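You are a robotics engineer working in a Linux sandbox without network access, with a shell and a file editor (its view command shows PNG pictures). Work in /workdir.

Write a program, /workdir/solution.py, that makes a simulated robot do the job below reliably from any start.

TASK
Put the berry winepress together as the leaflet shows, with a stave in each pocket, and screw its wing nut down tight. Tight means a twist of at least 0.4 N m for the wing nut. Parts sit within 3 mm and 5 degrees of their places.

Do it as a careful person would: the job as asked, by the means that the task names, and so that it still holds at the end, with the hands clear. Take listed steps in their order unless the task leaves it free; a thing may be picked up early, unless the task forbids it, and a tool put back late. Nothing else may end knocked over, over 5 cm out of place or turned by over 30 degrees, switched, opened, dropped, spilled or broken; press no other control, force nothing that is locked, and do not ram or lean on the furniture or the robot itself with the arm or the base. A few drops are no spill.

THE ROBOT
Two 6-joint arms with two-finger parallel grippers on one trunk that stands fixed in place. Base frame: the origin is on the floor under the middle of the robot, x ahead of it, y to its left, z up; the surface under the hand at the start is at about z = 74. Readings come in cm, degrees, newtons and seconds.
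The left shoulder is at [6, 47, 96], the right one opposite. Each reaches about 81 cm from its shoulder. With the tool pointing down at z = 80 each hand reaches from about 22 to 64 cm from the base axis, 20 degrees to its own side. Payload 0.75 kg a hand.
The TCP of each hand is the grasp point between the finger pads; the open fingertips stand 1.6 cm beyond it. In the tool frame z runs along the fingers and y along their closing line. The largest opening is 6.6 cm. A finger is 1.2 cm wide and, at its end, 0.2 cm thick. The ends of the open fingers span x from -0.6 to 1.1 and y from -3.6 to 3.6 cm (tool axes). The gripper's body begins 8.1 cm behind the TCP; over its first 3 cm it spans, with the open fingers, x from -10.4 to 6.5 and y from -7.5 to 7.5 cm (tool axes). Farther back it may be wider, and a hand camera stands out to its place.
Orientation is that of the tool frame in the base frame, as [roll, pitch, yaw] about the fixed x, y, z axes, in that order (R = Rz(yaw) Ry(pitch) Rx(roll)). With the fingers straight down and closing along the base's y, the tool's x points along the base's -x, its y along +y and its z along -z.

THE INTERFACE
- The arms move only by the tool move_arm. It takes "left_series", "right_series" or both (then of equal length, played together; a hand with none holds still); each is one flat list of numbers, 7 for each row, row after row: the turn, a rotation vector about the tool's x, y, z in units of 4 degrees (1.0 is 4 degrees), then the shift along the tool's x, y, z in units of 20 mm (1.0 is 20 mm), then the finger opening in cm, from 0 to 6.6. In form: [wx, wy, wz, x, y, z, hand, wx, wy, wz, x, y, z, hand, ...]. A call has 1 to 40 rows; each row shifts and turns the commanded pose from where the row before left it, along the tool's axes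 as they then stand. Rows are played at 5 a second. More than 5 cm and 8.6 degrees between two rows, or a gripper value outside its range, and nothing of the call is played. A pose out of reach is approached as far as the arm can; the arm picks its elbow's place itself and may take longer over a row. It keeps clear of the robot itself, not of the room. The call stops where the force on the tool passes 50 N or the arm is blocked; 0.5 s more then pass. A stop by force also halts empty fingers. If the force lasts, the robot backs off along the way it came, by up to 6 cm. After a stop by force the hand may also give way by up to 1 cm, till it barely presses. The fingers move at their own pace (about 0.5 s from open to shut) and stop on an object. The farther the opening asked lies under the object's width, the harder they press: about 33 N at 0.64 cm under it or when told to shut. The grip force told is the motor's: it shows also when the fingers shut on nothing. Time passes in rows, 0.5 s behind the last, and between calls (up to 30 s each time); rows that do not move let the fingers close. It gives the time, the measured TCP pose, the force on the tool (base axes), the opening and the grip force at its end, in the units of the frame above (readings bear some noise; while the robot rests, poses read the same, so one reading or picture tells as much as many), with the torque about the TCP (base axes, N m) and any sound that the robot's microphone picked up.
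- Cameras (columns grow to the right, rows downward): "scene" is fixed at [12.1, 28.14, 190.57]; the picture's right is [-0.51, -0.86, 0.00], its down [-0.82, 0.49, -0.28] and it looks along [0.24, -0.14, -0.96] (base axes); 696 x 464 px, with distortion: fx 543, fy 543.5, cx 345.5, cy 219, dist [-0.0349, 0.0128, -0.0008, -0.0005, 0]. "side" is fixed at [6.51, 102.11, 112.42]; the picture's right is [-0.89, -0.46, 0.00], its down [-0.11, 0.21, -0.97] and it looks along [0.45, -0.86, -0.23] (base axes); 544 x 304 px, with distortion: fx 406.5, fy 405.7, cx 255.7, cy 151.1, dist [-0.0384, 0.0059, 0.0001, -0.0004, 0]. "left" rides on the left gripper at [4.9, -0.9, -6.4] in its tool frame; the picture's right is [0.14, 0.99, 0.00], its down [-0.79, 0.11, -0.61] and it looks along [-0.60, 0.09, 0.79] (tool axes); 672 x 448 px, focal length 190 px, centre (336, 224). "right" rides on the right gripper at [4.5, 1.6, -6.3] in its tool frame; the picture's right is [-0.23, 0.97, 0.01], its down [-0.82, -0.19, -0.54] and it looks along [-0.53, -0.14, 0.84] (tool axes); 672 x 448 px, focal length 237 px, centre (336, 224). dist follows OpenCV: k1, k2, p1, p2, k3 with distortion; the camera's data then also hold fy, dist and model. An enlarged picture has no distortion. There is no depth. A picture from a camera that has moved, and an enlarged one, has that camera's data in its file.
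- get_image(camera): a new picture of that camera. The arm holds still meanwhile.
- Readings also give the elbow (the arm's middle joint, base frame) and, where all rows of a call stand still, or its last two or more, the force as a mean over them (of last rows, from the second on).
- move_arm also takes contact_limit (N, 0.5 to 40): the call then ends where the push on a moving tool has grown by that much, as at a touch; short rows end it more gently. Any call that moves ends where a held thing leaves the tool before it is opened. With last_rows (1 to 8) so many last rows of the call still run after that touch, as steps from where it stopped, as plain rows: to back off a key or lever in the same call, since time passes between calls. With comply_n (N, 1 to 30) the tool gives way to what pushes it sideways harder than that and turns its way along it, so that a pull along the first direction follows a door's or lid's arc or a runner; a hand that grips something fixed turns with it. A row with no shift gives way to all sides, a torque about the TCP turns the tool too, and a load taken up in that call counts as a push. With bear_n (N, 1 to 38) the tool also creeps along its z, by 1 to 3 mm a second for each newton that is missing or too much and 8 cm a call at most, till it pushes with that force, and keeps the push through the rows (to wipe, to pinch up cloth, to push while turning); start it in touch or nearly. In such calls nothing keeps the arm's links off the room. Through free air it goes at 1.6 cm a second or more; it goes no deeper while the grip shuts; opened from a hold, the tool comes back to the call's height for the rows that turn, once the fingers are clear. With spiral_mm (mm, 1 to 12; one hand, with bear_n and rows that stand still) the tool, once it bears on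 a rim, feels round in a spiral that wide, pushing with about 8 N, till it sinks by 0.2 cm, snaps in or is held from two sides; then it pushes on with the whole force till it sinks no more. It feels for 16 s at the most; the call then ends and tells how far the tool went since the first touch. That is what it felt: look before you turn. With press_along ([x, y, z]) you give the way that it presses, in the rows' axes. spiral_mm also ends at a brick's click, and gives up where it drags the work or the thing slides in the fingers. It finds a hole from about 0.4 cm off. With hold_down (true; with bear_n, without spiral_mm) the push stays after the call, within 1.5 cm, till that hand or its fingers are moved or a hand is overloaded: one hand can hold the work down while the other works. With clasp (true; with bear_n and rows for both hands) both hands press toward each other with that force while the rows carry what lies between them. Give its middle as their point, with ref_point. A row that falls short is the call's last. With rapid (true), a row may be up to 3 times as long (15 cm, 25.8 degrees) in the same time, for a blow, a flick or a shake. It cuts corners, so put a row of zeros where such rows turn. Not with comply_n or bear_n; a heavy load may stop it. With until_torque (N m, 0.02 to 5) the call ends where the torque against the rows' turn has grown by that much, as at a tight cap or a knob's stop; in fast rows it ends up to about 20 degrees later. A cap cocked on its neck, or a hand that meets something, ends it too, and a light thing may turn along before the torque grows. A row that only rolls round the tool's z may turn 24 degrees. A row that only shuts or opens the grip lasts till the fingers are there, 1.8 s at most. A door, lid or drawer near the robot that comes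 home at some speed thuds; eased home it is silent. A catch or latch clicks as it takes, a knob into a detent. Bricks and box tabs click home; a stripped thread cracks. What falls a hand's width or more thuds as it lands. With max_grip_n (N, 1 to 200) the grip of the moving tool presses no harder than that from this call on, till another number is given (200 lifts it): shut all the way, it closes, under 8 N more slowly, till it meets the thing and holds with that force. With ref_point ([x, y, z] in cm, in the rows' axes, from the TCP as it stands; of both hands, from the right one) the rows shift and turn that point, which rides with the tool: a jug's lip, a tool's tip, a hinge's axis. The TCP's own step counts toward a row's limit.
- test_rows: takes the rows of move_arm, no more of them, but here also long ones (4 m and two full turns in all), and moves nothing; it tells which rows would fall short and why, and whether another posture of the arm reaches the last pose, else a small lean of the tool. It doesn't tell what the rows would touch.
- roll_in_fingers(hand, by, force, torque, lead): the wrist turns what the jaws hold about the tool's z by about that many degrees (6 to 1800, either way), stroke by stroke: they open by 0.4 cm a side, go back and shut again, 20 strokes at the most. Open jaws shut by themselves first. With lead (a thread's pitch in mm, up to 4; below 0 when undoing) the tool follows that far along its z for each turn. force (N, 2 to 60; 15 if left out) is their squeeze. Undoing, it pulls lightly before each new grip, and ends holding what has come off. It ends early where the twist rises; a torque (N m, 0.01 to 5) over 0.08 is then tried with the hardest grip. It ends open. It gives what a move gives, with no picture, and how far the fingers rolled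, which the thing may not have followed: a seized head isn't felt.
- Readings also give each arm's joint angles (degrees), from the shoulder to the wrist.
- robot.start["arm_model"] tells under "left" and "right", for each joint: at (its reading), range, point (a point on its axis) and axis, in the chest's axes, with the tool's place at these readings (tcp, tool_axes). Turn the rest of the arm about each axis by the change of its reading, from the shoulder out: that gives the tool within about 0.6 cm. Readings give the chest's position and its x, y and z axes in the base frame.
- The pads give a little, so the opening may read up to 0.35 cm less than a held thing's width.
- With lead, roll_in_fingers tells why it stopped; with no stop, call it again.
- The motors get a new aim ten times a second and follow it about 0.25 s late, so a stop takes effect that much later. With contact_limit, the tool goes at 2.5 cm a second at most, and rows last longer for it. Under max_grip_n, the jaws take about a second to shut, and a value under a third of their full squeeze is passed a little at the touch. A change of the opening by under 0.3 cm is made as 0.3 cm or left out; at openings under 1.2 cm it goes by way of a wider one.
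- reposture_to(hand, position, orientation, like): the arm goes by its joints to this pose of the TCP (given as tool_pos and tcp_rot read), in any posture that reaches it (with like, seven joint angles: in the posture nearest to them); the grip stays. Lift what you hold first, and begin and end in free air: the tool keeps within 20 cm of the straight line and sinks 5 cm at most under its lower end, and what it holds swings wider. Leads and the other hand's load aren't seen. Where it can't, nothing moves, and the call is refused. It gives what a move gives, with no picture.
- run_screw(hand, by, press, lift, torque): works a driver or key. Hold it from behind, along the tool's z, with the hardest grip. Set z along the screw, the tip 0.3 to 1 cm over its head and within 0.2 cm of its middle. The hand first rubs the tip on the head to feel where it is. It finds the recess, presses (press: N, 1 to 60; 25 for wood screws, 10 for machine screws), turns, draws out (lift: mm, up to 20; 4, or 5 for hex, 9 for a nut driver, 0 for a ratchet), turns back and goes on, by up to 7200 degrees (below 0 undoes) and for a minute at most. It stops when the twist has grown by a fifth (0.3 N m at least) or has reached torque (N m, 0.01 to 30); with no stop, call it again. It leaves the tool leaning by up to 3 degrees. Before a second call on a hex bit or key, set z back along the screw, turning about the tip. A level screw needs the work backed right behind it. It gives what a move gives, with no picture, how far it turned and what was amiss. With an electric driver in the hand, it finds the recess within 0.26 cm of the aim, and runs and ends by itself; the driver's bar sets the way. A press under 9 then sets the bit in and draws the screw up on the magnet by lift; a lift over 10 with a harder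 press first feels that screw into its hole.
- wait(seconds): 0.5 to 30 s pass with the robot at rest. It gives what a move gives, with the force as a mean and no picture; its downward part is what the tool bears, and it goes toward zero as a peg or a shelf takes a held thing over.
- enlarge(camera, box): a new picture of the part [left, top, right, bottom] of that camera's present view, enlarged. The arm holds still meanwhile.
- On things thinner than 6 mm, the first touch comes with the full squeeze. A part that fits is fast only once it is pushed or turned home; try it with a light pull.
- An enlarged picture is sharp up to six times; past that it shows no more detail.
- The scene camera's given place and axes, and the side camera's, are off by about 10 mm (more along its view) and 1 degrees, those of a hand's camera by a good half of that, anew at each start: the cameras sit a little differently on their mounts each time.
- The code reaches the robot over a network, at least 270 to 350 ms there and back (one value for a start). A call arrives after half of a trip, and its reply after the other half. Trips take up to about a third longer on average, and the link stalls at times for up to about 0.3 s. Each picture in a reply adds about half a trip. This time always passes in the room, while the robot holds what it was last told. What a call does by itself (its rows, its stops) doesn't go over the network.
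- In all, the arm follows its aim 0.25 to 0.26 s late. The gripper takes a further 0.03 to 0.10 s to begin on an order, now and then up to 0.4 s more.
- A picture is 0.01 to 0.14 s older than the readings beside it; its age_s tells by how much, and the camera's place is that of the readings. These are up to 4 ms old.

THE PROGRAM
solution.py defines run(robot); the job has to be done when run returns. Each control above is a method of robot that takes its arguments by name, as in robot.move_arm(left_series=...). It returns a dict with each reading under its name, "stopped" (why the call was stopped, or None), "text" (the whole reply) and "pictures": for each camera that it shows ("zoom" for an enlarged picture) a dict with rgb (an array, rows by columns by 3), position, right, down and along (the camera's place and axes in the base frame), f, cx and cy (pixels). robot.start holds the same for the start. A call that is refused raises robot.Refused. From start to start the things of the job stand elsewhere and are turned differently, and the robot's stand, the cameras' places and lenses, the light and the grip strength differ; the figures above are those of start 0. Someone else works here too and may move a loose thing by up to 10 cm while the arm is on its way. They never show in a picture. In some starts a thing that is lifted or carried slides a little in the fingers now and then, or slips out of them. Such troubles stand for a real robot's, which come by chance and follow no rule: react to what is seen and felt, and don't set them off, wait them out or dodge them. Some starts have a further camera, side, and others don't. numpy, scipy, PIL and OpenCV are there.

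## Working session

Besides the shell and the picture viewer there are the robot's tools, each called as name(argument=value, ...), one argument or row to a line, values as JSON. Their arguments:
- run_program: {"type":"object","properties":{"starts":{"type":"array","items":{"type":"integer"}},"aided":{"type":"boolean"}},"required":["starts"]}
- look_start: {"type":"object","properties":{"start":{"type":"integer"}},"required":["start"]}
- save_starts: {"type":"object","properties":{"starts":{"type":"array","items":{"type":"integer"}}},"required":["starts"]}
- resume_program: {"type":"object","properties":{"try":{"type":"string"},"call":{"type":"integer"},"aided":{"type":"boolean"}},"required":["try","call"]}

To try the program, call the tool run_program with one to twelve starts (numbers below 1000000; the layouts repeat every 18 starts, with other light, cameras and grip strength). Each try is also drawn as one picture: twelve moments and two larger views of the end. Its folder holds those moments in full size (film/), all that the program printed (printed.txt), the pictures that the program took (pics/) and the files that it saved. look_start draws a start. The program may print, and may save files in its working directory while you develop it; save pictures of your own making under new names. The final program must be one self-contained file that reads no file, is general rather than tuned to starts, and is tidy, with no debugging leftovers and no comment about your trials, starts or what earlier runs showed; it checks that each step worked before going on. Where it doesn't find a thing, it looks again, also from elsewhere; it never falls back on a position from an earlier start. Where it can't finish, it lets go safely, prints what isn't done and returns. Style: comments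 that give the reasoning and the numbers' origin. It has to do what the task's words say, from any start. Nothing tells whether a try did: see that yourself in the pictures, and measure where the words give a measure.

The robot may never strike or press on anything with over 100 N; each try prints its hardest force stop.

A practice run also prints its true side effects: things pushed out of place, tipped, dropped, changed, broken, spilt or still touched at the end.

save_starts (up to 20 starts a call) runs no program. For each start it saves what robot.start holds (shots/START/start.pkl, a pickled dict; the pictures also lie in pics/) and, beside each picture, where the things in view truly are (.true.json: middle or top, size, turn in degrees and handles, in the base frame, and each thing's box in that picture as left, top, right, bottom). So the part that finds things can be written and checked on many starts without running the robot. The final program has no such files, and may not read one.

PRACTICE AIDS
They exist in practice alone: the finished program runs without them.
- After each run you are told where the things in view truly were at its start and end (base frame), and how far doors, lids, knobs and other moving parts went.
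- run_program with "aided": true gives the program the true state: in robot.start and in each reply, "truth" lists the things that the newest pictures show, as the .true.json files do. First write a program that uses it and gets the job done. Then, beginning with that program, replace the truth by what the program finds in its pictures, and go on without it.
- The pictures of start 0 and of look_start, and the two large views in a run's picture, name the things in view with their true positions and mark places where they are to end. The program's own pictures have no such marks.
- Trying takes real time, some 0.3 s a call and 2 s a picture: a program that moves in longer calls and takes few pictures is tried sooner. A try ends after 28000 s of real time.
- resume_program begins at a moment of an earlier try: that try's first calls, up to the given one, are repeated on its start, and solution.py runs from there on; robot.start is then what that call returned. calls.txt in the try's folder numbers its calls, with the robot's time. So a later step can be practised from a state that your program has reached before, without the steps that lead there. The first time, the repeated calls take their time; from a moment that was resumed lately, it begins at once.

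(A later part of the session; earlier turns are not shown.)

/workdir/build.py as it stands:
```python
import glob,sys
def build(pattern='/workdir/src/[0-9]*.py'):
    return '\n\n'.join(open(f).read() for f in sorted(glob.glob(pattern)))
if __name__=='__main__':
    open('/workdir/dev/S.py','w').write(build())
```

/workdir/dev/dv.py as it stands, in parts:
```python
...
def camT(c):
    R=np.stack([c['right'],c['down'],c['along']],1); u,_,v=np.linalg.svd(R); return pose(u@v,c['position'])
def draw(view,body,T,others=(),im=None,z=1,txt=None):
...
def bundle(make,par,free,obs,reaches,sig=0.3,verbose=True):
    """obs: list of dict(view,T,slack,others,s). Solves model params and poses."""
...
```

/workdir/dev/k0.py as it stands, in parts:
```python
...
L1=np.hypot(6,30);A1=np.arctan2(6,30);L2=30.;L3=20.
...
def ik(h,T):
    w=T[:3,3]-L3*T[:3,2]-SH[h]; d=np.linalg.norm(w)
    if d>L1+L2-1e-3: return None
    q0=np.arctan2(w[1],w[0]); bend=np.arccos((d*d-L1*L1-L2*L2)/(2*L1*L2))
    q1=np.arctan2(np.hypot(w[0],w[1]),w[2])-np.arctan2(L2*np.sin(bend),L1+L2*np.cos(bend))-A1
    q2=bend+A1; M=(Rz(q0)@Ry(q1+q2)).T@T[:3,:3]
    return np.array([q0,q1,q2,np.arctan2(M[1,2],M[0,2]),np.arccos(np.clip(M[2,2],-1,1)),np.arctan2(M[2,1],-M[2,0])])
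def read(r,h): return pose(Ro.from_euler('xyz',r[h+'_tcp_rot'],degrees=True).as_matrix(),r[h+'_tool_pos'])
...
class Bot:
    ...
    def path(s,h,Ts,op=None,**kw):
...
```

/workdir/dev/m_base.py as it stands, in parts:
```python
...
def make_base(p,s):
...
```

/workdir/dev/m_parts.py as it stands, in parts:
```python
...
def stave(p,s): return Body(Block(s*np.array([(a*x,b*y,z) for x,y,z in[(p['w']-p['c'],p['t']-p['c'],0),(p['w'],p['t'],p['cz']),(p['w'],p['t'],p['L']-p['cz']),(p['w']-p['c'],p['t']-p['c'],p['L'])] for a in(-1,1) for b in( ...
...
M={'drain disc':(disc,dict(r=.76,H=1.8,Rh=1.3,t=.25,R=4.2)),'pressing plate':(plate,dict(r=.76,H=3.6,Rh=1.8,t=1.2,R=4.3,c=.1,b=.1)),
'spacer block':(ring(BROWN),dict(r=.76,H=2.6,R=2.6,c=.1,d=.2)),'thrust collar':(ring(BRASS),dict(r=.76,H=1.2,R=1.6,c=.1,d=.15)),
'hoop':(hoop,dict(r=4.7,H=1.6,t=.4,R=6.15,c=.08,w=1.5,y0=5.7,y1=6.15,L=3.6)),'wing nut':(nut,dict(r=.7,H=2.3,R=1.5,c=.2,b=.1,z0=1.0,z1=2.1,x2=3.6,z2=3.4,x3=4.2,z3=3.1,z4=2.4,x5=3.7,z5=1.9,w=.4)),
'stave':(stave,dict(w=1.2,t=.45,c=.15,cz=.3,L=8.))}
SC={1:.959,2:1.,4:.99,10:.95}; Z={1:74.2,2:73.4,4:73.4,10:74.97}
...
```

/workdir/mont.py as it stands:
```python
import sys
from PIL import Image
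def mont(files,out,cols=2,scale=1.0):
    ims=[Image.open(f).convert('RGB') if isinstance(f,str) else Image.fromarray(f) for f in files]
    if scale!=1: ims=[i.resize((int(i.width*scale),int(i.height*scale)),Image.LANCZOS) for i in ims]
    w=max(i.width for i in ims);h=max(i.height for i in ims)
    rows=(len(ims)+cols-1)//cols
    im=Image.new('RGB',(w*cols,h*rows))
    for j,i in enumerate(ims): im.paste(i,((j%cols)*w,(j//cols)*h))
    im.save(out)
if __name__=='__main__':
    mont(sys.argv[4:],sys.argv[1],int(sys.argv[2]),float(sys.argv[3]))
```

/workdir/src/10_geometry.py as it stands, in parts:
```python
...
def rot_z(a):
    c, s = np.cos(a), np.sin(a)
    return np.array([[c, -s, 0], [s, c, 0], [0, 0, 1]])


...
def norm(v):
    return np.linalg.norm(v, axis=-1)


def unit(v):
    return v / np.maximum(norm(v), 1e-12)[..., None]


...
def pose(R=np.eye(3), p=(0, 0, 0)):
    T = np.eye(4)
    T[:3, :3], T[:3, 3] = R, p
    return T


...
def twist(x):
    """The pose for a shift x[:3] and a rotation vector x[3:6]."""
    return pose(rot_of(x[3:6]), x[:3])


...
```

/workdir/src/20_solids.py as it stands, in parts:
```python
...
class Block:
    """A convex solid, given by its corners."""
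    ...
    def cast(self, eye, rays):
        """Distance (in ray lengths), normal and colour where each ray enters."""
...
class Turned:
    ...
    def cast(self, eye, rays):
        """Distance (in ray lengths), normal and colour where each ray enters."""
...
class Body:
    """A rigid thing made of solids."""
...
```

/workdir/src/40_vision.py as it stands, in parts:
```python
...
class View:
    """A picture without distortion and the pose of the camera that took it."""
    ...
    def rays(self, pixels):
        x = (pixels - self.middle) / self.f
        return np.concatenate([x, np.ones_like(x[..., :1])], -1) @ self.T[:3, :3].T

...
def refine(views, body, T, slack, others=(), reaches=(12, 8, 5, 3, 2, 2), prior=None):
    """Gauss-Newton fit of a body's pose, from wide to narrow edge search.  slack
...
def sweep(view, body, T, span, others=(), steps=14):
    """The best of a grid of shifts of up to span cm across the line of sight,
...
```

View /tmp/a.png

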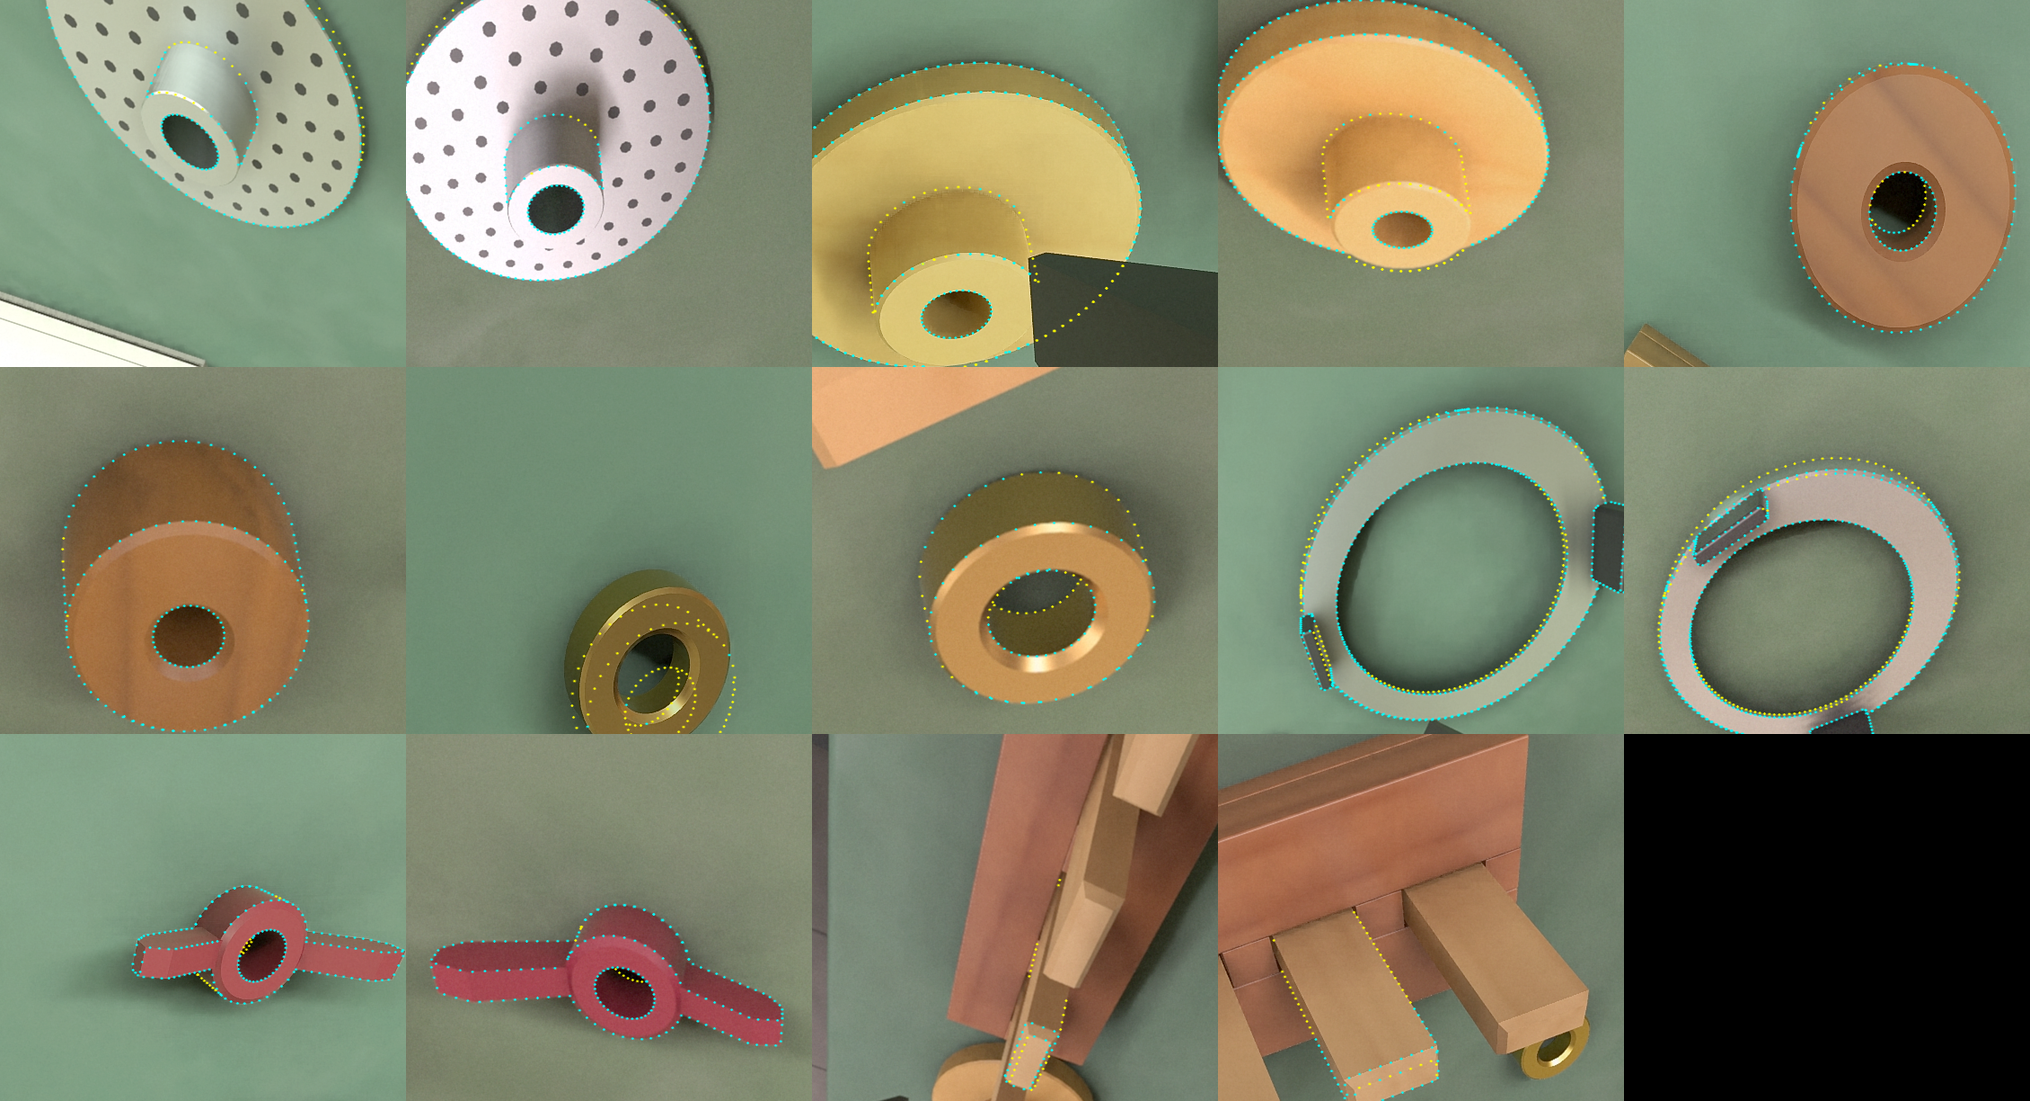

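```bash
cd /workdir/dev; cat > m_parts2.py <<'E'
from m_parts import *
import m_cal, m_base
from collections import defaultdict
data={st:pickle.load(open(f'/tmp/cal{st}.pkl','rb')) for st in SC}; ims=[]
pars=pickle.load(open('/tmp/parts.pkl','rb'))
pars['pressing plate'].update(H=3.6,t=1.3,Rh=1.8,c=.15,b=.15); pars['thrust collar'].update(H=1.2,c=.1,d=.2); pars['hoop'].update(H=1.6,L=3.6,t=.5); pars['drain disc'].update(H=1.8)
def full(p,s):
    so=[Block(s*np.array([(a*p['l'],b*p['W'],z) for z in(0,p['H']) for a in(-1,1) for b in(-1,1)]),(125,75,45))]
    for k in range(-2,3): so.append(Block(stave(p,s).solids[0].corners+[k*4*s,0,.8*s],(230,185,110)))
    return Body(*so)
M['stave']=(full,None); pars['stave'].update(l=10.,W=3.,H=2.4,L=8.)
col=defaultdict(list)
def colours(name,v,body,T):
    px=np.mgrid[4:v.size[0]-4:6,4:v.size[1]-4:6].reshape(2,-1).T
    t,c=cast([(body,T)],v.T[:3,3],v.rays(px.astype(float))); rgb=v.rgb[px[:,1],px[:,0]]
    key=np.round(c/4).astype(int)*4
    for k in np.unique(key,axis=0):
        m=(key==k).all(1)
        if m.sum()>25: col[(name if tuple(k)!=(72,96,72) else '',tuple(int(a) for a in k))].append(np.median(rgb[m],0))
for name,(mk,_) in M.items():
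    obs=[]; par=pars[name]
    for st,(x,P) in data.items():
        s=SC[st]*x[4]; tr=P[0]['truth']; body=mk(par,s)
        Q=[e for e in P if e['tag']==name and e['cam'] in k0.SH]; n=8 if name=='stave' else 4
        for g in range(0,len(Q),n):
            vs=[View(e['pic'],e['C']) for e in Q[g:g+n]]
            t=[t for t in tr if t['name']==name][0 if name!='stave' else 2 if g==0 else 7]
            T=pose(rot_z((t['yaw']+90*(name=='hoop'))*DEG),[*t['centre'][:2],x[2]-.12])
            w,T1=sweep(vs[0],body,T,1.0); e=vs[0].T[:3,3]; d=T1[:3,3]+body.centre-e; T[:3,3]=e+d*(T[2,3]+body.centre[2]-e[2])/d[2]-body.centre
            f=refine(vs,body,T,[.3,.3,.1,.003,.003,.05],reaches=(24,16,12,8,5,5,3))
            print('  ',st,'%.2f'%(f.T[2,3]-x[2]),end='')
            obs+=[dict(view=v,T=f.T,slack=[.004,.004,.0005,.0003,.0003,.002],s=s) for v in vs]
    print(name); bundle(mk,par,[k for k in par if (k!='H' or name in('stave','hoop','wing nut')) and k!='L'],obs,[10,8,6,5,4,3,3,3,2,2] if name=='stave' else [5,4,3,3,3,2,2],sig=.02)
    for o in obs: colours(name,o['view'],mk(par,o['s']),o['T'])
    if name in('stave','pressing plate','hoop'):
        for o in (obs[4],obs[10]): ims.append(draw(o['view'],mk(par,o['s']),o['T'])[20:428,110:562])
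for st,(x,P) in data.items():
    b=m_base.make_base(m_cal.par,SC[st]*x[4])
    for e in P:
        if e['tag']=='base' and e['cam'] in k0.SH: colours('base',View(e['pic'],e['C']),b,pose(rot_z(x[3]),x[:3]))
for k,v in col.items():
    if len(v)>7: print(k,len(v),np.mean(v,0).round())
def fingers(p,op):
    so=[]
    for e in(-1,1):
        c=[(x,e*(op/2+y),z) for x0,x1,y0,y1,z in[(p['a0'],p['a1'],p['i0'],p['o0'],p['zt']),(p['b0'],p['b1'],p['i1'],p['o1'],-3.)] for x in(x0,x1) for y in(y0,y1)]
        so.append(Block(c,(35,35,33)))
    return Body(*so)
par=dict(a0=-.6,a1=.6,i0=0.05,o0=.25,zt=1.6,b0=-1.2,b1=1.2,i1=.2,o1=2.,); obs=[]
for st,(x,P) in data.items():
    for e in P:
        if e['tag']=='fing' and e['r'][e['cam']+'_grip_width']>1: obs.append(dict(view=View(e['pic'],e['Mt']),T=np.eye(4),slack=[.001]*3+[.0001,.0001,.001],s=e['r'][e['cam']+'_grip_width']))
print([e['r'][e['cam']+'_grip_width'] for e in P if e['tag']=='fing'][::2])
bundle(fingers,par,list(par),obs,[30,30,24,20,16,16,12,10,8,6,5,4,3,3],sig=.05)
for o in (obs[16],obs[20],obs[21],obs[27]): ims.append(draw(o['view'],fingers(par,o['s']),o['T'])[20:428,110:562])
mont(ims,'/tmp/a.png',5,.9); print({k:round(v,3) for k,v in m_cal.par.items()})
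E
time python3 m_parts2.py | sed 's/np.float64//g'
```

```text
   1 -0.10   2 -0.12   4 -0.08   10 -0.08drain disc
r=0.754(1) Rh=1.296(1) t=0.266(1) R=4.182(0) score 0.765
   1 -0.02   2 -0.04   4 0.03   10 -0.03pressing plate
r=0.761(1) Rh=1.803(1) t=1.357(2) R=4.287(0) c=0.104(1) b=0.152(4) score 0.649
   1 -0.09   2 -0.09   4 -0.12   10 -0.14spacer block
r=0.771(0) R=2.597(0) c=0.148(1) d=0.194(2) score 0.860
   1 -0.04   2 -0.12   4 -0.13   10 -0.07thrust collar
r=0.763(0) R=1.598(0) c=0.094(2) d=0.165(2) score 0.615
   1 -0.15   2 -0.17   4 -0.15   10 -0.17hoop
r=4.634(0) H=1.606(1) t=0.521(8) R=6.148(1) c=0.098(1) w=1.351(2) y0=5.537(2) y1=6.053(2) score 0.688
   1 0.03   2 -0.01   4 0.00   10 -0.03wing nut
r=0.746(1) H=2.314(3) R=1.498(1) c=0.210(4) b=-0.000(3) z0=0.419(11) z1=2.115(7) x2=3.402(11) z2=3.310(6) x3=4.199(2) z3=3.105(5) z4=2.307(9) x5=3.771(13) z5=1.709(12) w=0.404(1) score 0.889
   1 -0.12   1 -0.12   2 -0.13   2 -0.15   4 -0.08   4 -0.15   10 -0.13   10 -0.10stave
w=1.205(0) t=0.455(0) c=0.150(0) cz=0.255(1) l=10.400(1) W=2.999(0) H=2.364(1) score 0.658
('drain disc', (44, 52, 44)) 16 [33. 38. 32.]
('', (72, 96, 72)) 256 [ 88. 105.  82.]
('drain disc', (88, 88, 84)) 16 [110. 111. 104.]
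('drain disc', (148, 144, 140)) 16 [154. 148. 137.]
('pressing plate', (72, 52, 32)) 14 [87. 57. 27.]
('pressing plate', (176, 132, 76)) 16 [188. 144.  83.]
('pressing plate', (200, 148, 84)) 16 [199. 149.  84.]
('pressing plate', (120, 88, 52)) 13 [151. 106.  54.]
('spacer block', (56, 32, 20)) 8 [42. 22. 12.]
('spacer block', (88, 52, 28)) 13 [77. 53. 31.]
('spacer block', (92, 56, 32)) 9 [76. 54. 35.]
('spacer block', (132, 80, 44)) 16 [123.  76.  49.]
('spacer block', (148, 88, 48)) 16 [138.  87.  57.]
('spacer block', (52, 32, 16)) 12 [43. 24. 10.]
('thrust collar', (48, 36, 12)) 16 [47. 44. 18.]
('thrust collar', (116, 92, 32)) 16 [121.  89.  41.]
('thrust collar', (128, 104, 36)) 16 [135.  99.  46.]
('thrust collar', (76, 64, 20)) 12 [67. 65. 35.]
('hoop', (28, 24, 24)) 15 [34. 33. 30.]
('hoop', (44, 44, 40)) 16 [52. 50. 46.]
('hoop', (72, 84, 76)) 16 [55. 65. 52.]
('hoop', (132, 128, 124)) 15 [117. 116. 104.]
('hoop', (148, 144, 140)) 16 [131. 124. 109.]
('wing nut', (80, 20, 32)) 8 [71. 34. 32.]
('wing nut', (120, 32, 44)) 16 [120.  46.  50.]
('wing nut', (128, 32, 48)) 16 [129.  55.  60.]
('wing nut', (132, 36, 48)) 16 [144.  64.  69.]
('wing nut', (136, 36, 48)) 16 [138.  54.  60.]
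('wing nut', (48, 12, 16)) 13 [40. 10. 11.]
('wing nut', (80, 20, 28)) 13 [75. 42. 36.]
('stave', (76, 44, 28)) 38 [99. 75. 48.]
('stave', (124, 76, 44)) 64 [129.  84.  52.]
('stave', (136, 112, 64)) 52 [135.  98.  53.]
('stave', (140, 112, 68)) 46 [127.  92.  49.]
('stave', (184, 148, 88)) 64 [165. 127.  75.]
('stave', (228, 184, 108)) 64 [198. 157. 100.]
('base', (40, 8, 16)) 96 [49.  8. 11.]
('base', (64, 16, 24)) 96 [62. 23. 24.]
('base', (80, 20, 32)) 96 [64. 15. 19.]
('base', (112, 112, 108)) 96 [115. 110. 101.]
('base', (116, 28, 44)) 96 [108.  42.  44.]
('base', (116, 32, 44)) 78 [105.  38.  41.]
('base', (120, 32, 44)) 96 [130.  55.  57.]
('base', (136, 36, 48)) 96 [130.  50.  52.]
('base', (136, 128, 124)) 27 [133. 128. 112.]
('base', (108, 28, 40)) 31 [97. 40. 40.]
[6.6, 4.0, 1.99, 0.0, 6.58, 6.6, 4.0, 1.99, 0.0, 6.6]
a0=-0.153(3) a1=0.845(2) i0=-0.009(1) o0=0.166(3) zt=1.582(4) b0=-1.804(4) b1=1.758(2) i1=0.457(1) o1=2.198(4) score 0.676
{'zt': (5.499), 'zf': 3.742, 'ri': (7.572), 'ro': 8.091, 'rc': (0.134), 'zr': (4.475), 'zb': (3.326), 'zs': (16.337), 'st': (0.453), 'sr': (0.676), 'sc': (0.311), 'sp': (1.96), 'ai': (4.518), 'ao': (5.481), 'aw': (6.003), 'c': (0.19), 'cz': (0.228), 'c2': (0.121), 'w': (1.244), 'rd': (5.655), 'f0': 8.395, 'f1': (10.583), 'fw': (1.285), 'fh': (0.292), 'ba': (0.533), 'bh': (0.791), 'br': (9.79), 'bph': (0.001), 'l0': 9.103, 'l1': 6.574, 'lw': (0.887)}
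real	0m24.912s
user	0m22.218s
sys	0m2.240s
```

View /tmp/a.png

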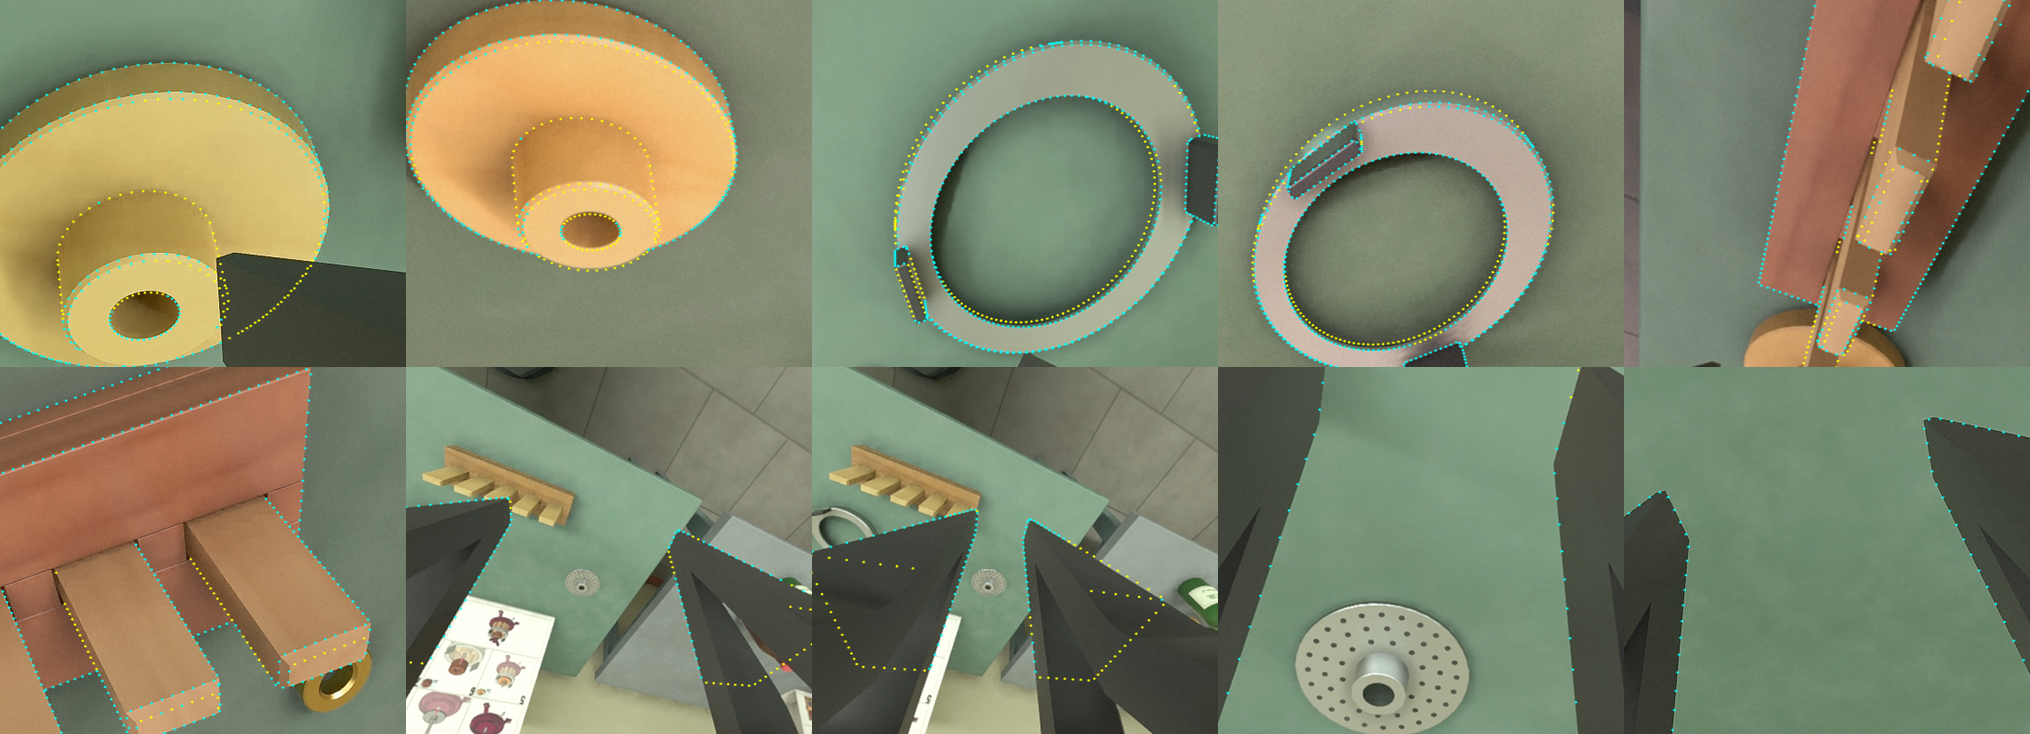

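```bash
cd /workdir
cd dev; cat > /tmp/a.py <<'E'
import sys; sys.path.insert(0,'/workdir/dev')
from dv import *
import k0
def chain(q):
    R=np.eye(3);p=np.zeros(3);ax=[];pt=[]
    for i,(f,off) in enumerate([(rot_z,[0,0,0]),(rot_y,[6,0,30]),(rot_y,[0,0,30]),(rot_z,[0,0,0]),(rot_y,[0,0,0]),(rot_z,[0,0,0])]):
        R=R@f(q[i]); ax.append(R[:,2 if f is rot_z else 1]); pt.append(p); p=p+R@off
    ms=[(1,.8,(pt[2]*.7)),(2,1.2,pt[2]+.6*(pt[3]-pt[2])),(5,.8,p+R@[-1,0,8])]
    tau=np.array([sum(np.cross(c-pt[i],[0,0,-9.81*m])@ax[i]/100 for j,m,c in ms if j>=i) for i in range(6)])
    tcp=p+20*R[:,2]; J=np.array([np.r_[np.cross(a,tcp-x)/100,a] for a,x in zip(ax,pt)]).T
    return tau,J
im=np.full((8*150,12*165,3),255,np.uint8); row=0
for st in (1,2,4,10):
    L=[e for e in pickle.load(open(f'/workdir/runs/006_start{st}/log.pkl','rb')) if e['kind']=='move']
    for h in k0.SH:
        E=[e for e in L if e['h']==h]; X=[]
        for a,b in zip(E,E[1:]):
            q=k0.ik(h,k0.read(b['r'],h)); c=k0.ik(h,b['cmd']); dc=c-k0.ik(h,a['cmd']); tau,J=chain(q)
            X.append([q-c,dc,tau,J.T@np.r_[b['r'][h+'_force'],b['r'][h+'_ft_torque']]])
        X=np.array(X); s=''
        for j in range(6):
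            dq,dc,tau,tm=X[:,:,j].T; m=abs(dc)>5*DEG
            A=np.c_[1+0*dc,-np.sign(dc)][m]; co=np.linalg.lstsq(A,dq[m]/DEG,rcond=None)[0]
            k=np.polyfit(dq/DEG,tm,1)
            s+=' |%5.2f+-%.2f(%.2f) k%.2f'%(*co,np.std(A@co-dq[m]/DEG),k[0])
            for d,c_,t,u in zip(dq,dc,tau,tm):
                colr=(255,0,0) if c_>5*DEG else (0,0,255) if c_<-5*DEG else (170,170,170)
                y=row*150+int(75-(d/DEG-(1 if j==1 else 0))*35)
                cv2.circle(im,(j*165+5+int(150*(t-tau.min())/(np.ptp(tau)+1e-3)),y),2,colr,-1)
                cv2.circle(im,((6+j)*165+5+int(150*(u-tm.min())/(np.ptp(tm)+1e-3)),y),2,colr,-1)
        print(st,h[0],s); row+=1
im[::150]=0; im[:,::165]=0
mont([im],'/tmp/a.png',1,.9)
E
python3 /tmp/a.py
```

```text
1 l  |-0.27+-0.16(0.13) k1.25 | 0.62+-1.12(0.46) k0.96 | 0.14+-0.50(0.34) k5.01 | 0.80+-0.25(0.40) k-0.15 | 0.18+-0.35(0.31) k-0.49 |-0.68+-0.23(0.44) k0.01
1 r  | 0.13+-0.22(0.17) k0.07 | 0.44+-0.81(0.39) k0.84 |-0.12+-0.44(0.47) k3.57 |-0.11+-0.19(0.35) k-0.04 | 0.22+-0.33(0.36) k-0.42 | 0.04+-0.28(0.35) k0.02
2 l  | 0.24+-0.09(0.26) k-0.43 | 0.50+-1.04(0.39) k0.41 | 0.29+-0.64(0.42) k4.82 |-0.96+-0.23(0.68) k-0.07 | 0.00+-0.40(0.36) k-1.30 | 0.66+-0.20(0.66) k0.02
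2 r  |-0.14+-0.17(0.19) k0.20 | 0.35+-0.94(0.45) k0.88 |-0.34+-0.35(0.72) k1.67 | 0.29+-0.33(0.32) k-0.23 | 0.40+-0.34(0.48) k-0.05 |-0.24+-0.38(0.38) k0.00
4 l  | 0.24+-0.21(0.24) k-0.14 | 0.23+-0.95(0.24) k0.66 | 0.36+-0.61(0.31) k4.35 |-0.76+-0.32(0.38) k-0.14 |-0.08+-0.41(0.28) k-1.06 | 0.60+-0.28(0.53) k0.01
4 r  |-0.21+-0.10(0.15) k0.10 | 0.58+-1.05(0.41) k0.86 |-0.16+-0.52(0.47) k3.65 | 0.51+-0.25(0.46) k-0.08 | 0.21+-0.31(0.32) k-0.57 |-0.28+-0.37(0.46) k0.01
10 l  | 0.19+-0.17(0.10) k-0.33 | 0.58+-0.98(0.30) k1.25 |-0.06+-0.50(0.36) k3.76 |-0.59+-0.27(0.31) k-0.14 | 0.14+-0.41(0.26) k0.26 | 0.36+-0.29(0.32) k0.01
10 r  |-0.24+-0.16(0.17) k-0.13 | 0.37+-0.94(0.38) k0.85 | 0.01+-0.56(0.42) k4.42 | 0.58+-0.31(0.37) k-0.35 | 0.15+-0.37(0.34) k-1.95 |-0.31+-0.30(0.38) k-0.01
```

View /tmp/a.png

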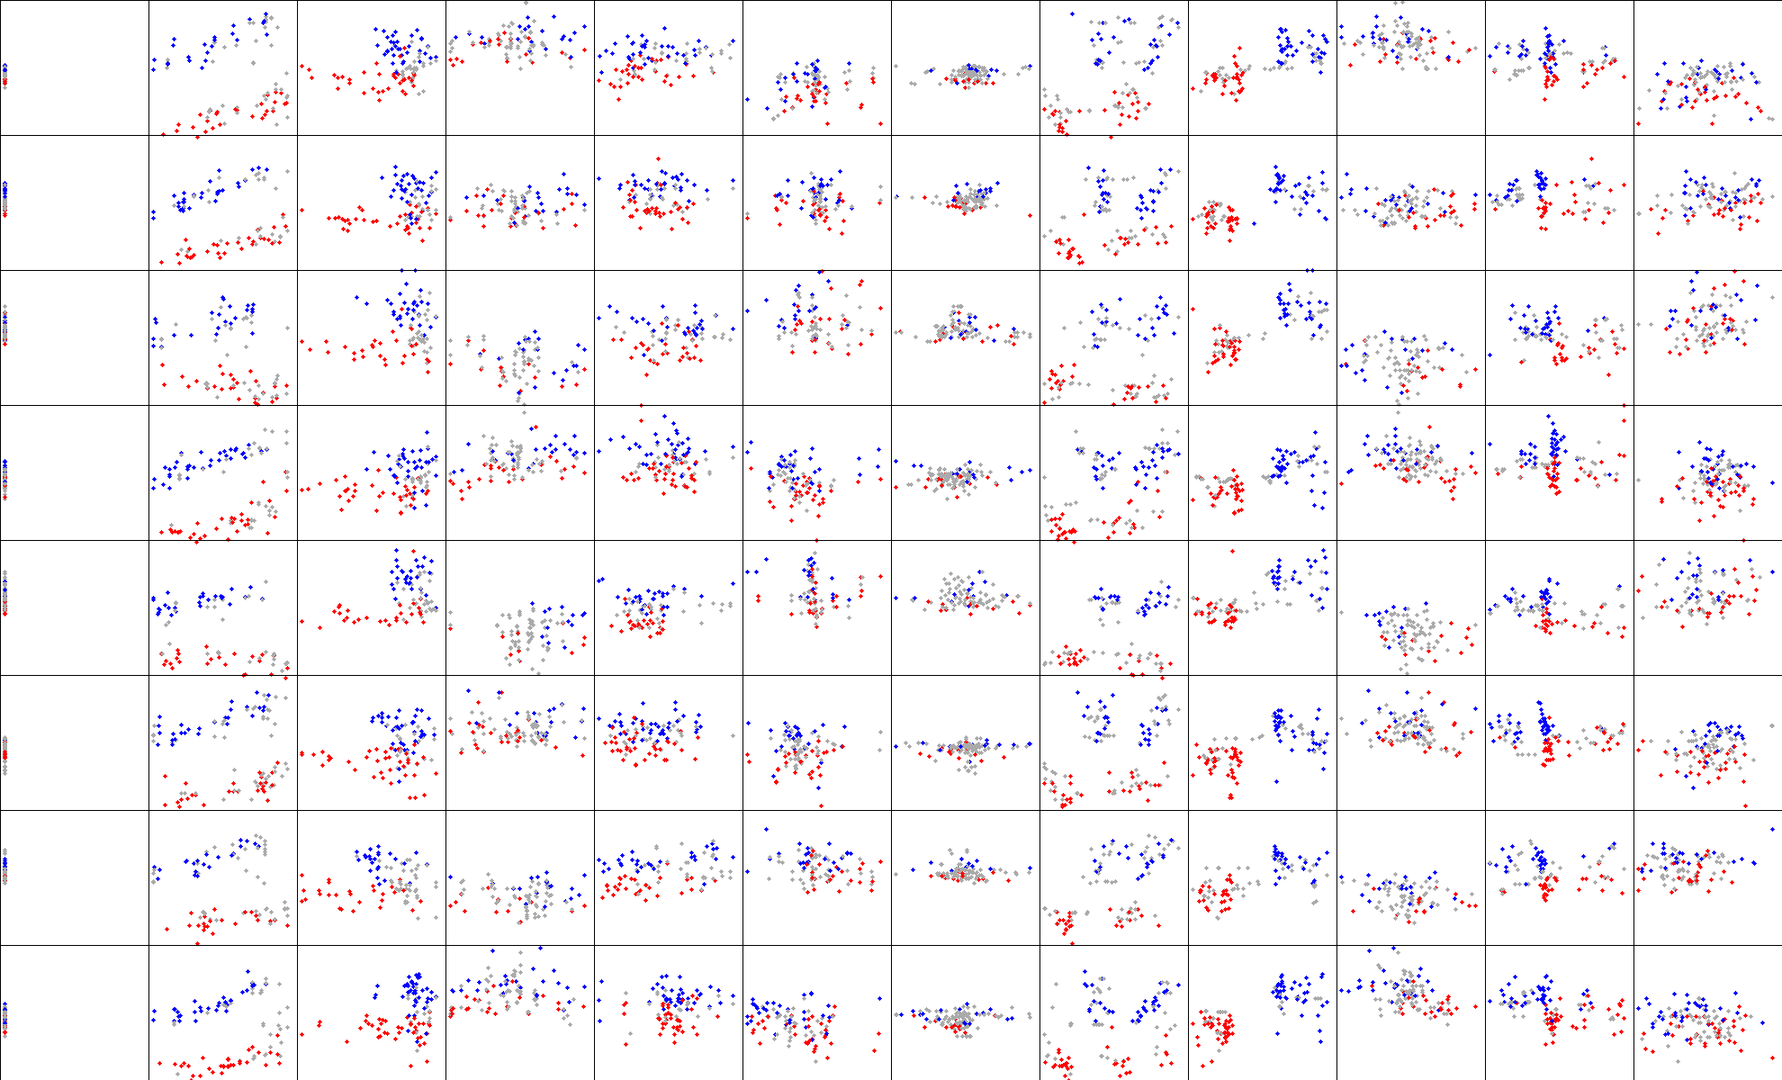

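```bash
cd /workdir/dev; sed -n '1,11p' /tmp/a.py > /tmp/b.py; cat >> /tmp/b.py <<'E'
for st in (1,2,4,10):
    L=[e for e in pickle.load(open(f'/workdir/runs/006_start{st}/log.pkl','rb')) if e['kind']=='move']
    s0=pickle.load(open(f'/workdir/shots/{st}/start.pkl','rb'))
    for h in k0.SH:
        E=[e for e in L if e['h']==h]; T0=k0.read(s0,h)
        q=np.array([k0.ik(h,k0.read(b['r'],h)) for b in E]); c=np.array([k0.ik(h,b['cmd']) for b in E]); dc=np.diff(c,axis=0,prepend=c[:1]); tau=np.array([chain(x)[0] for x in q])
        m=abs(dc)>5*DEG
        Js=np.stack([np.array([k0.ik(h,T0@twist(1e-5*np.eye(6)[k])@inv(T0)@b['cmd']) for b in E])-c for k in range(6)],-1)/1e-5
        def res(x): return ((q-c-Js@x[:6])/DEG+np.sign(dc)*(x[6:12]+x[18:24]*abs(tau))-x[12:18]*tau-x[24:30])*m
        r=least_squares(lambda x:np.r_[res(x).ravel(),x[12:]*.3],np.zeros(30),loss='soft_l1',f_scale=.2)
        print(st,h[0],'E',r.x[:3],r.x[3:6]/DEG,s0[h+'_tcp_rot'],'w',r.x[6:12],'g',r.x[13:15],'wg',r.x[19:21],'o',r.x[24:],'rms',np.sqrt((res(r.x)**2).sum(0)/m.sum(0)))
E
python3 /tmp/b.py
```

```text
1 l E [ 0.16 -0.   -0.47] [-0.21 -0.65 -0.15] [-180.0, -0.6, 179.9] w [0.17 0.86 0.99 0.15 0.36 0.23] g [ 0.13 -0.05] wg [ 0.05 -0.1 ] o [-0.    0.16  0.43 -0.01 -0.04 -0.01] rms [0.1  0.2  0.33 0.19 0.24 0.26]
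1 r E [ 0.07  0.04 -0.48] [-0.06 -0.83 -0.04] [-179.7, -0.4, -179.9] w [0.25 0.57 0.33 0.22 0.32 0.31] g [0.13 0.12] wg [0.05 0.04] o [ 0.    0.02 -0.04  0.12 -0.05 -0.01] rms [0.15 0.2  0.34 0.23 0.28 0.32]
2 l E [ 0.08  0.1  -0.95] [ 1.1  -0.7  -0.04] [179.2, -0.4, 180.0] w [0.16 0.09 0.71 0.24 0.4  0.31] g [ 0.09 -0.  ] wg [ 0.13 -0.01] o [-0.    0.69  0.33 -0.15 -0.12  0.05] rms [0.18 0.21 0.43 0.33 0.29 0.39]
2 r E [-0.03 -0.07 -0.82] [-0.65 -0.76 -0.1 ] [-179.6, -0.5, -179.9] w [ 0.2   0.77 -1.31  0.14  0.36  0.31] g [0.13 0.34] wg [0.04 0.4 ] o [ 0.    0.23 -1.14  0.09  0.    0.06] rms [0.17 0.25 0.53 0.2  0.35 0.29]
4 l E [ 0.15  0.15 -0.63] [ 1.02 -0.39 -0.02] [179.3, -0.2, 180.0] w [0.26 0.7  0.6  0.42 0.33 0.37] g [0.11 0.09] wg [ 0.05 -0.  ] o [-0.    0.22 -0.28  0.06  0.14 -0.03] rms [0.15 0.2  0.29 0.17 0.22 0.29]
4 r E [-0.02 -0.12 -0.7 ] [-0.98 -0.84  0.04] [-179.5, -0.4, -179.9] w [ 0.16  0.7  -1.    0.27  0.3   0.39] g [0.14 0.13] wg [0.06 0.36] o [ 0.    0.04 -0.15  0.03  0.17  0.02] rms [0.13 0.2  0.34 0.23 0.23 0.32]
10 l E [-0.11  0.04 -0.53] [ 0.79 -0.43 -0.08] [179.3, -0.3, -180.0] w [ 0.18  0.49 -0.01  0.26  0.33  0.33] g [0.14 0.05] wg [0.07 0.13] o [-0.   -0.19  0.27 -0.13  0.01  0.05] rms [0.1  0.18 0.32 0.25 0.23 0.28]
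10 r E [-0.01 -0.09 -0.75] [-0.98 -0.62 -0.03] [-179.3, -0.4, -180.0] w [0.21 0.57 0.37 0.38 0.38 0.3 ] g [0.15 0.09] wg [0.06 0.05] o [ 0.   -0.08  0.05  0.03  0.03  0.03] rms [0.12 0.16 0.33 0.24 0.26 0.28]
```

```bash
cd /workdir/dev; cat > /tmp/a.py <<'E'
import sys; sys.path.insert(0,'/workdir/dev')
from m_parts import *
def ray(st,cam,u):
    c=pickle.load(open(f'/workdir/shots/{st}/start.pkl','rb'))['pictures'][cam]
    x=cv2.undistortPoints(np.array([[u]],float),np.array([[c['f'],0,c['cx']],[0,c['fy'],c['cy']],[0,0,1]]),c['dist'])[0,0]
    return c['position'],unit(camT(c)[:3,:3]@[*x,1])
def tri(*rs):
    A=sum(np.eye(3)-np.outer(d,d) for p,d in rs); b=sum((np.eye(3)-np.outer(d,d))@p for p,d in rs); return np.linalg.solve(A,b)
def onz(r,z): return r[0]+r[1]*(z-r[0][2])/r[1][2]
print('plat L',tri(ray(1,'scene',(73,374)),ray(9,'scene',(55,317)),ray(11,'scene',(919-696,995-928)),ray(17,'scene',(1254-696,1224-928)),ray(8,'scene',(448,887-464))))
print('plat R',tri(ray(1,'scene',(630,321)),ray(9,'scene',(555,308)),ray(3,'scene',(813-696,692-464)),ray(6,'scene',(457,9)),ray(13,'scene',(1313-696,201))))
print('pole',tri(ray(6,'scene',(541,247)),ray(11,'scene',(795-696,1199-928)),ray(3,'scene',(951-696,518-464)),ray(0,'scene',(576,448))))
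for n,a,b in [('TL',(3,119),(12,129)),('TR',(207,25),(155,110)),('BL',(93,226),(68,273))]: print(n,tri(ray(0,'scene',a),ray(0,'side',b)))
for st,z,a,b,c,d in [(0,74,(93,226),(260,141),(3,119),(207,25)),(1,74.2,(895-696,127),(1043-696,145),(880-696,21),(1049-696,41)),(9,74.4,(906-696,609-464),(1050-696,612-464),(895-696,513-464),(1052-696,516-464)),(13,73.3,(835-696,299),(967-696,211),(753-696,216),(917-696,121)),(15,73.5,(987-696,885-464),(976-696,709-464),(893-696,894-464),(889-696,688-464))]:
    A,B=onz(ray(st,'scene',a),z+.2),onz(ray(st,'scene',b),z+.2); W=norm(A-B)
    hs=np.arange(10,40,.1); h=hs[np.argmin([abs(norm(onz(ray(st,'scene',c),z+h)-onz(ray(st,'scene',d),z+h))-W) for h in hs])]
    print(st,A,B,W,h,norm((onz(ray(st,'scene',c),z+h)-A)[:2]))
data={st:pickle.load(open(f'/tmp/cal{st}.pkl','rb')) for st in SC}
for name,par in [('pressing plate',dict(r=.76,H=3.6,Rh=1.8,t=1.3,R=4.3,c=.12,b=.12))]:
    obs=[];mk=M[name][0]
    for st,(x,P) in data.items():
        s=SC[st]*x[4]; body=mk(par,s); vs=[View(e['pic'],e['C']) for e in P if e['tag']==name and e['cam'] in k0.SH]
        t=[t for t in P[0]['truth'] if t['name']==name][0]
        f=refine(vs,body,pose(p=[*t['centre'][:2],x[2]-.12]),[.3,.3,.001,.0001,.0001,.05],reaches=(24,16,12,8,5,5,3))
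        obs+=[dict(view=v,T=f.T,slack=[.004,.004,.0001,.0001,.0001,.002],s=s) for v in vs]
    bundle(mk,par,['r','H','Rh','t','R'],obs,[8,6,5,4,3,3],sig=.05)
    bundle(mk,par,list(par),obs,[4,3,3,3,2,2],sig=.01)
E
python3 /tmp/a.py
```

```text
plat L [17.45 59.6  82.44]
plat R [ 16.77 -58.    85.74]
pole [-17.57   0.38  90.21]
TL [82.79 58.19 99.78]
TR [83.29 16.94 97.91]
BL [68.31 59.64 73.92]
0 [68.96 60.14 74.2 ] [68.   18.15 74.2 ] 41.99178606438045 25.599999999999945 15.530722517771435
1 [76.66 35.81 74.4 ] [67.22 -1.58 74.4 ] 38.561829055649575 23.299999999999955 14.708142353183577
9 [66.56 26.87 74.6 ] [ 65.03 -13.4   74.6 ] 40.30044584845986 21.39999999999996 16.58337574989334
13 [70.1  66.13 73.5 ] [73.39 21.74 73.5 ] 44.51811657839492 27.69999999999994 16.191693432147314
15 [58.35 30.74 73.7 ] [ 56.95 -13.28  73.7 ] 44.03968520025637 23.199999999999953 16.415100723059393
r=0.768(1) H=3.578(2) Rh=1.818(1) t=1.383(2) R=4.312(0) score 0.668
r=0.768(1) H=3.571(2) Rh=1.807(1) t=1.368(2) R=4.309(0) c=0.101(1) b=0.159(4) score 0.689
```

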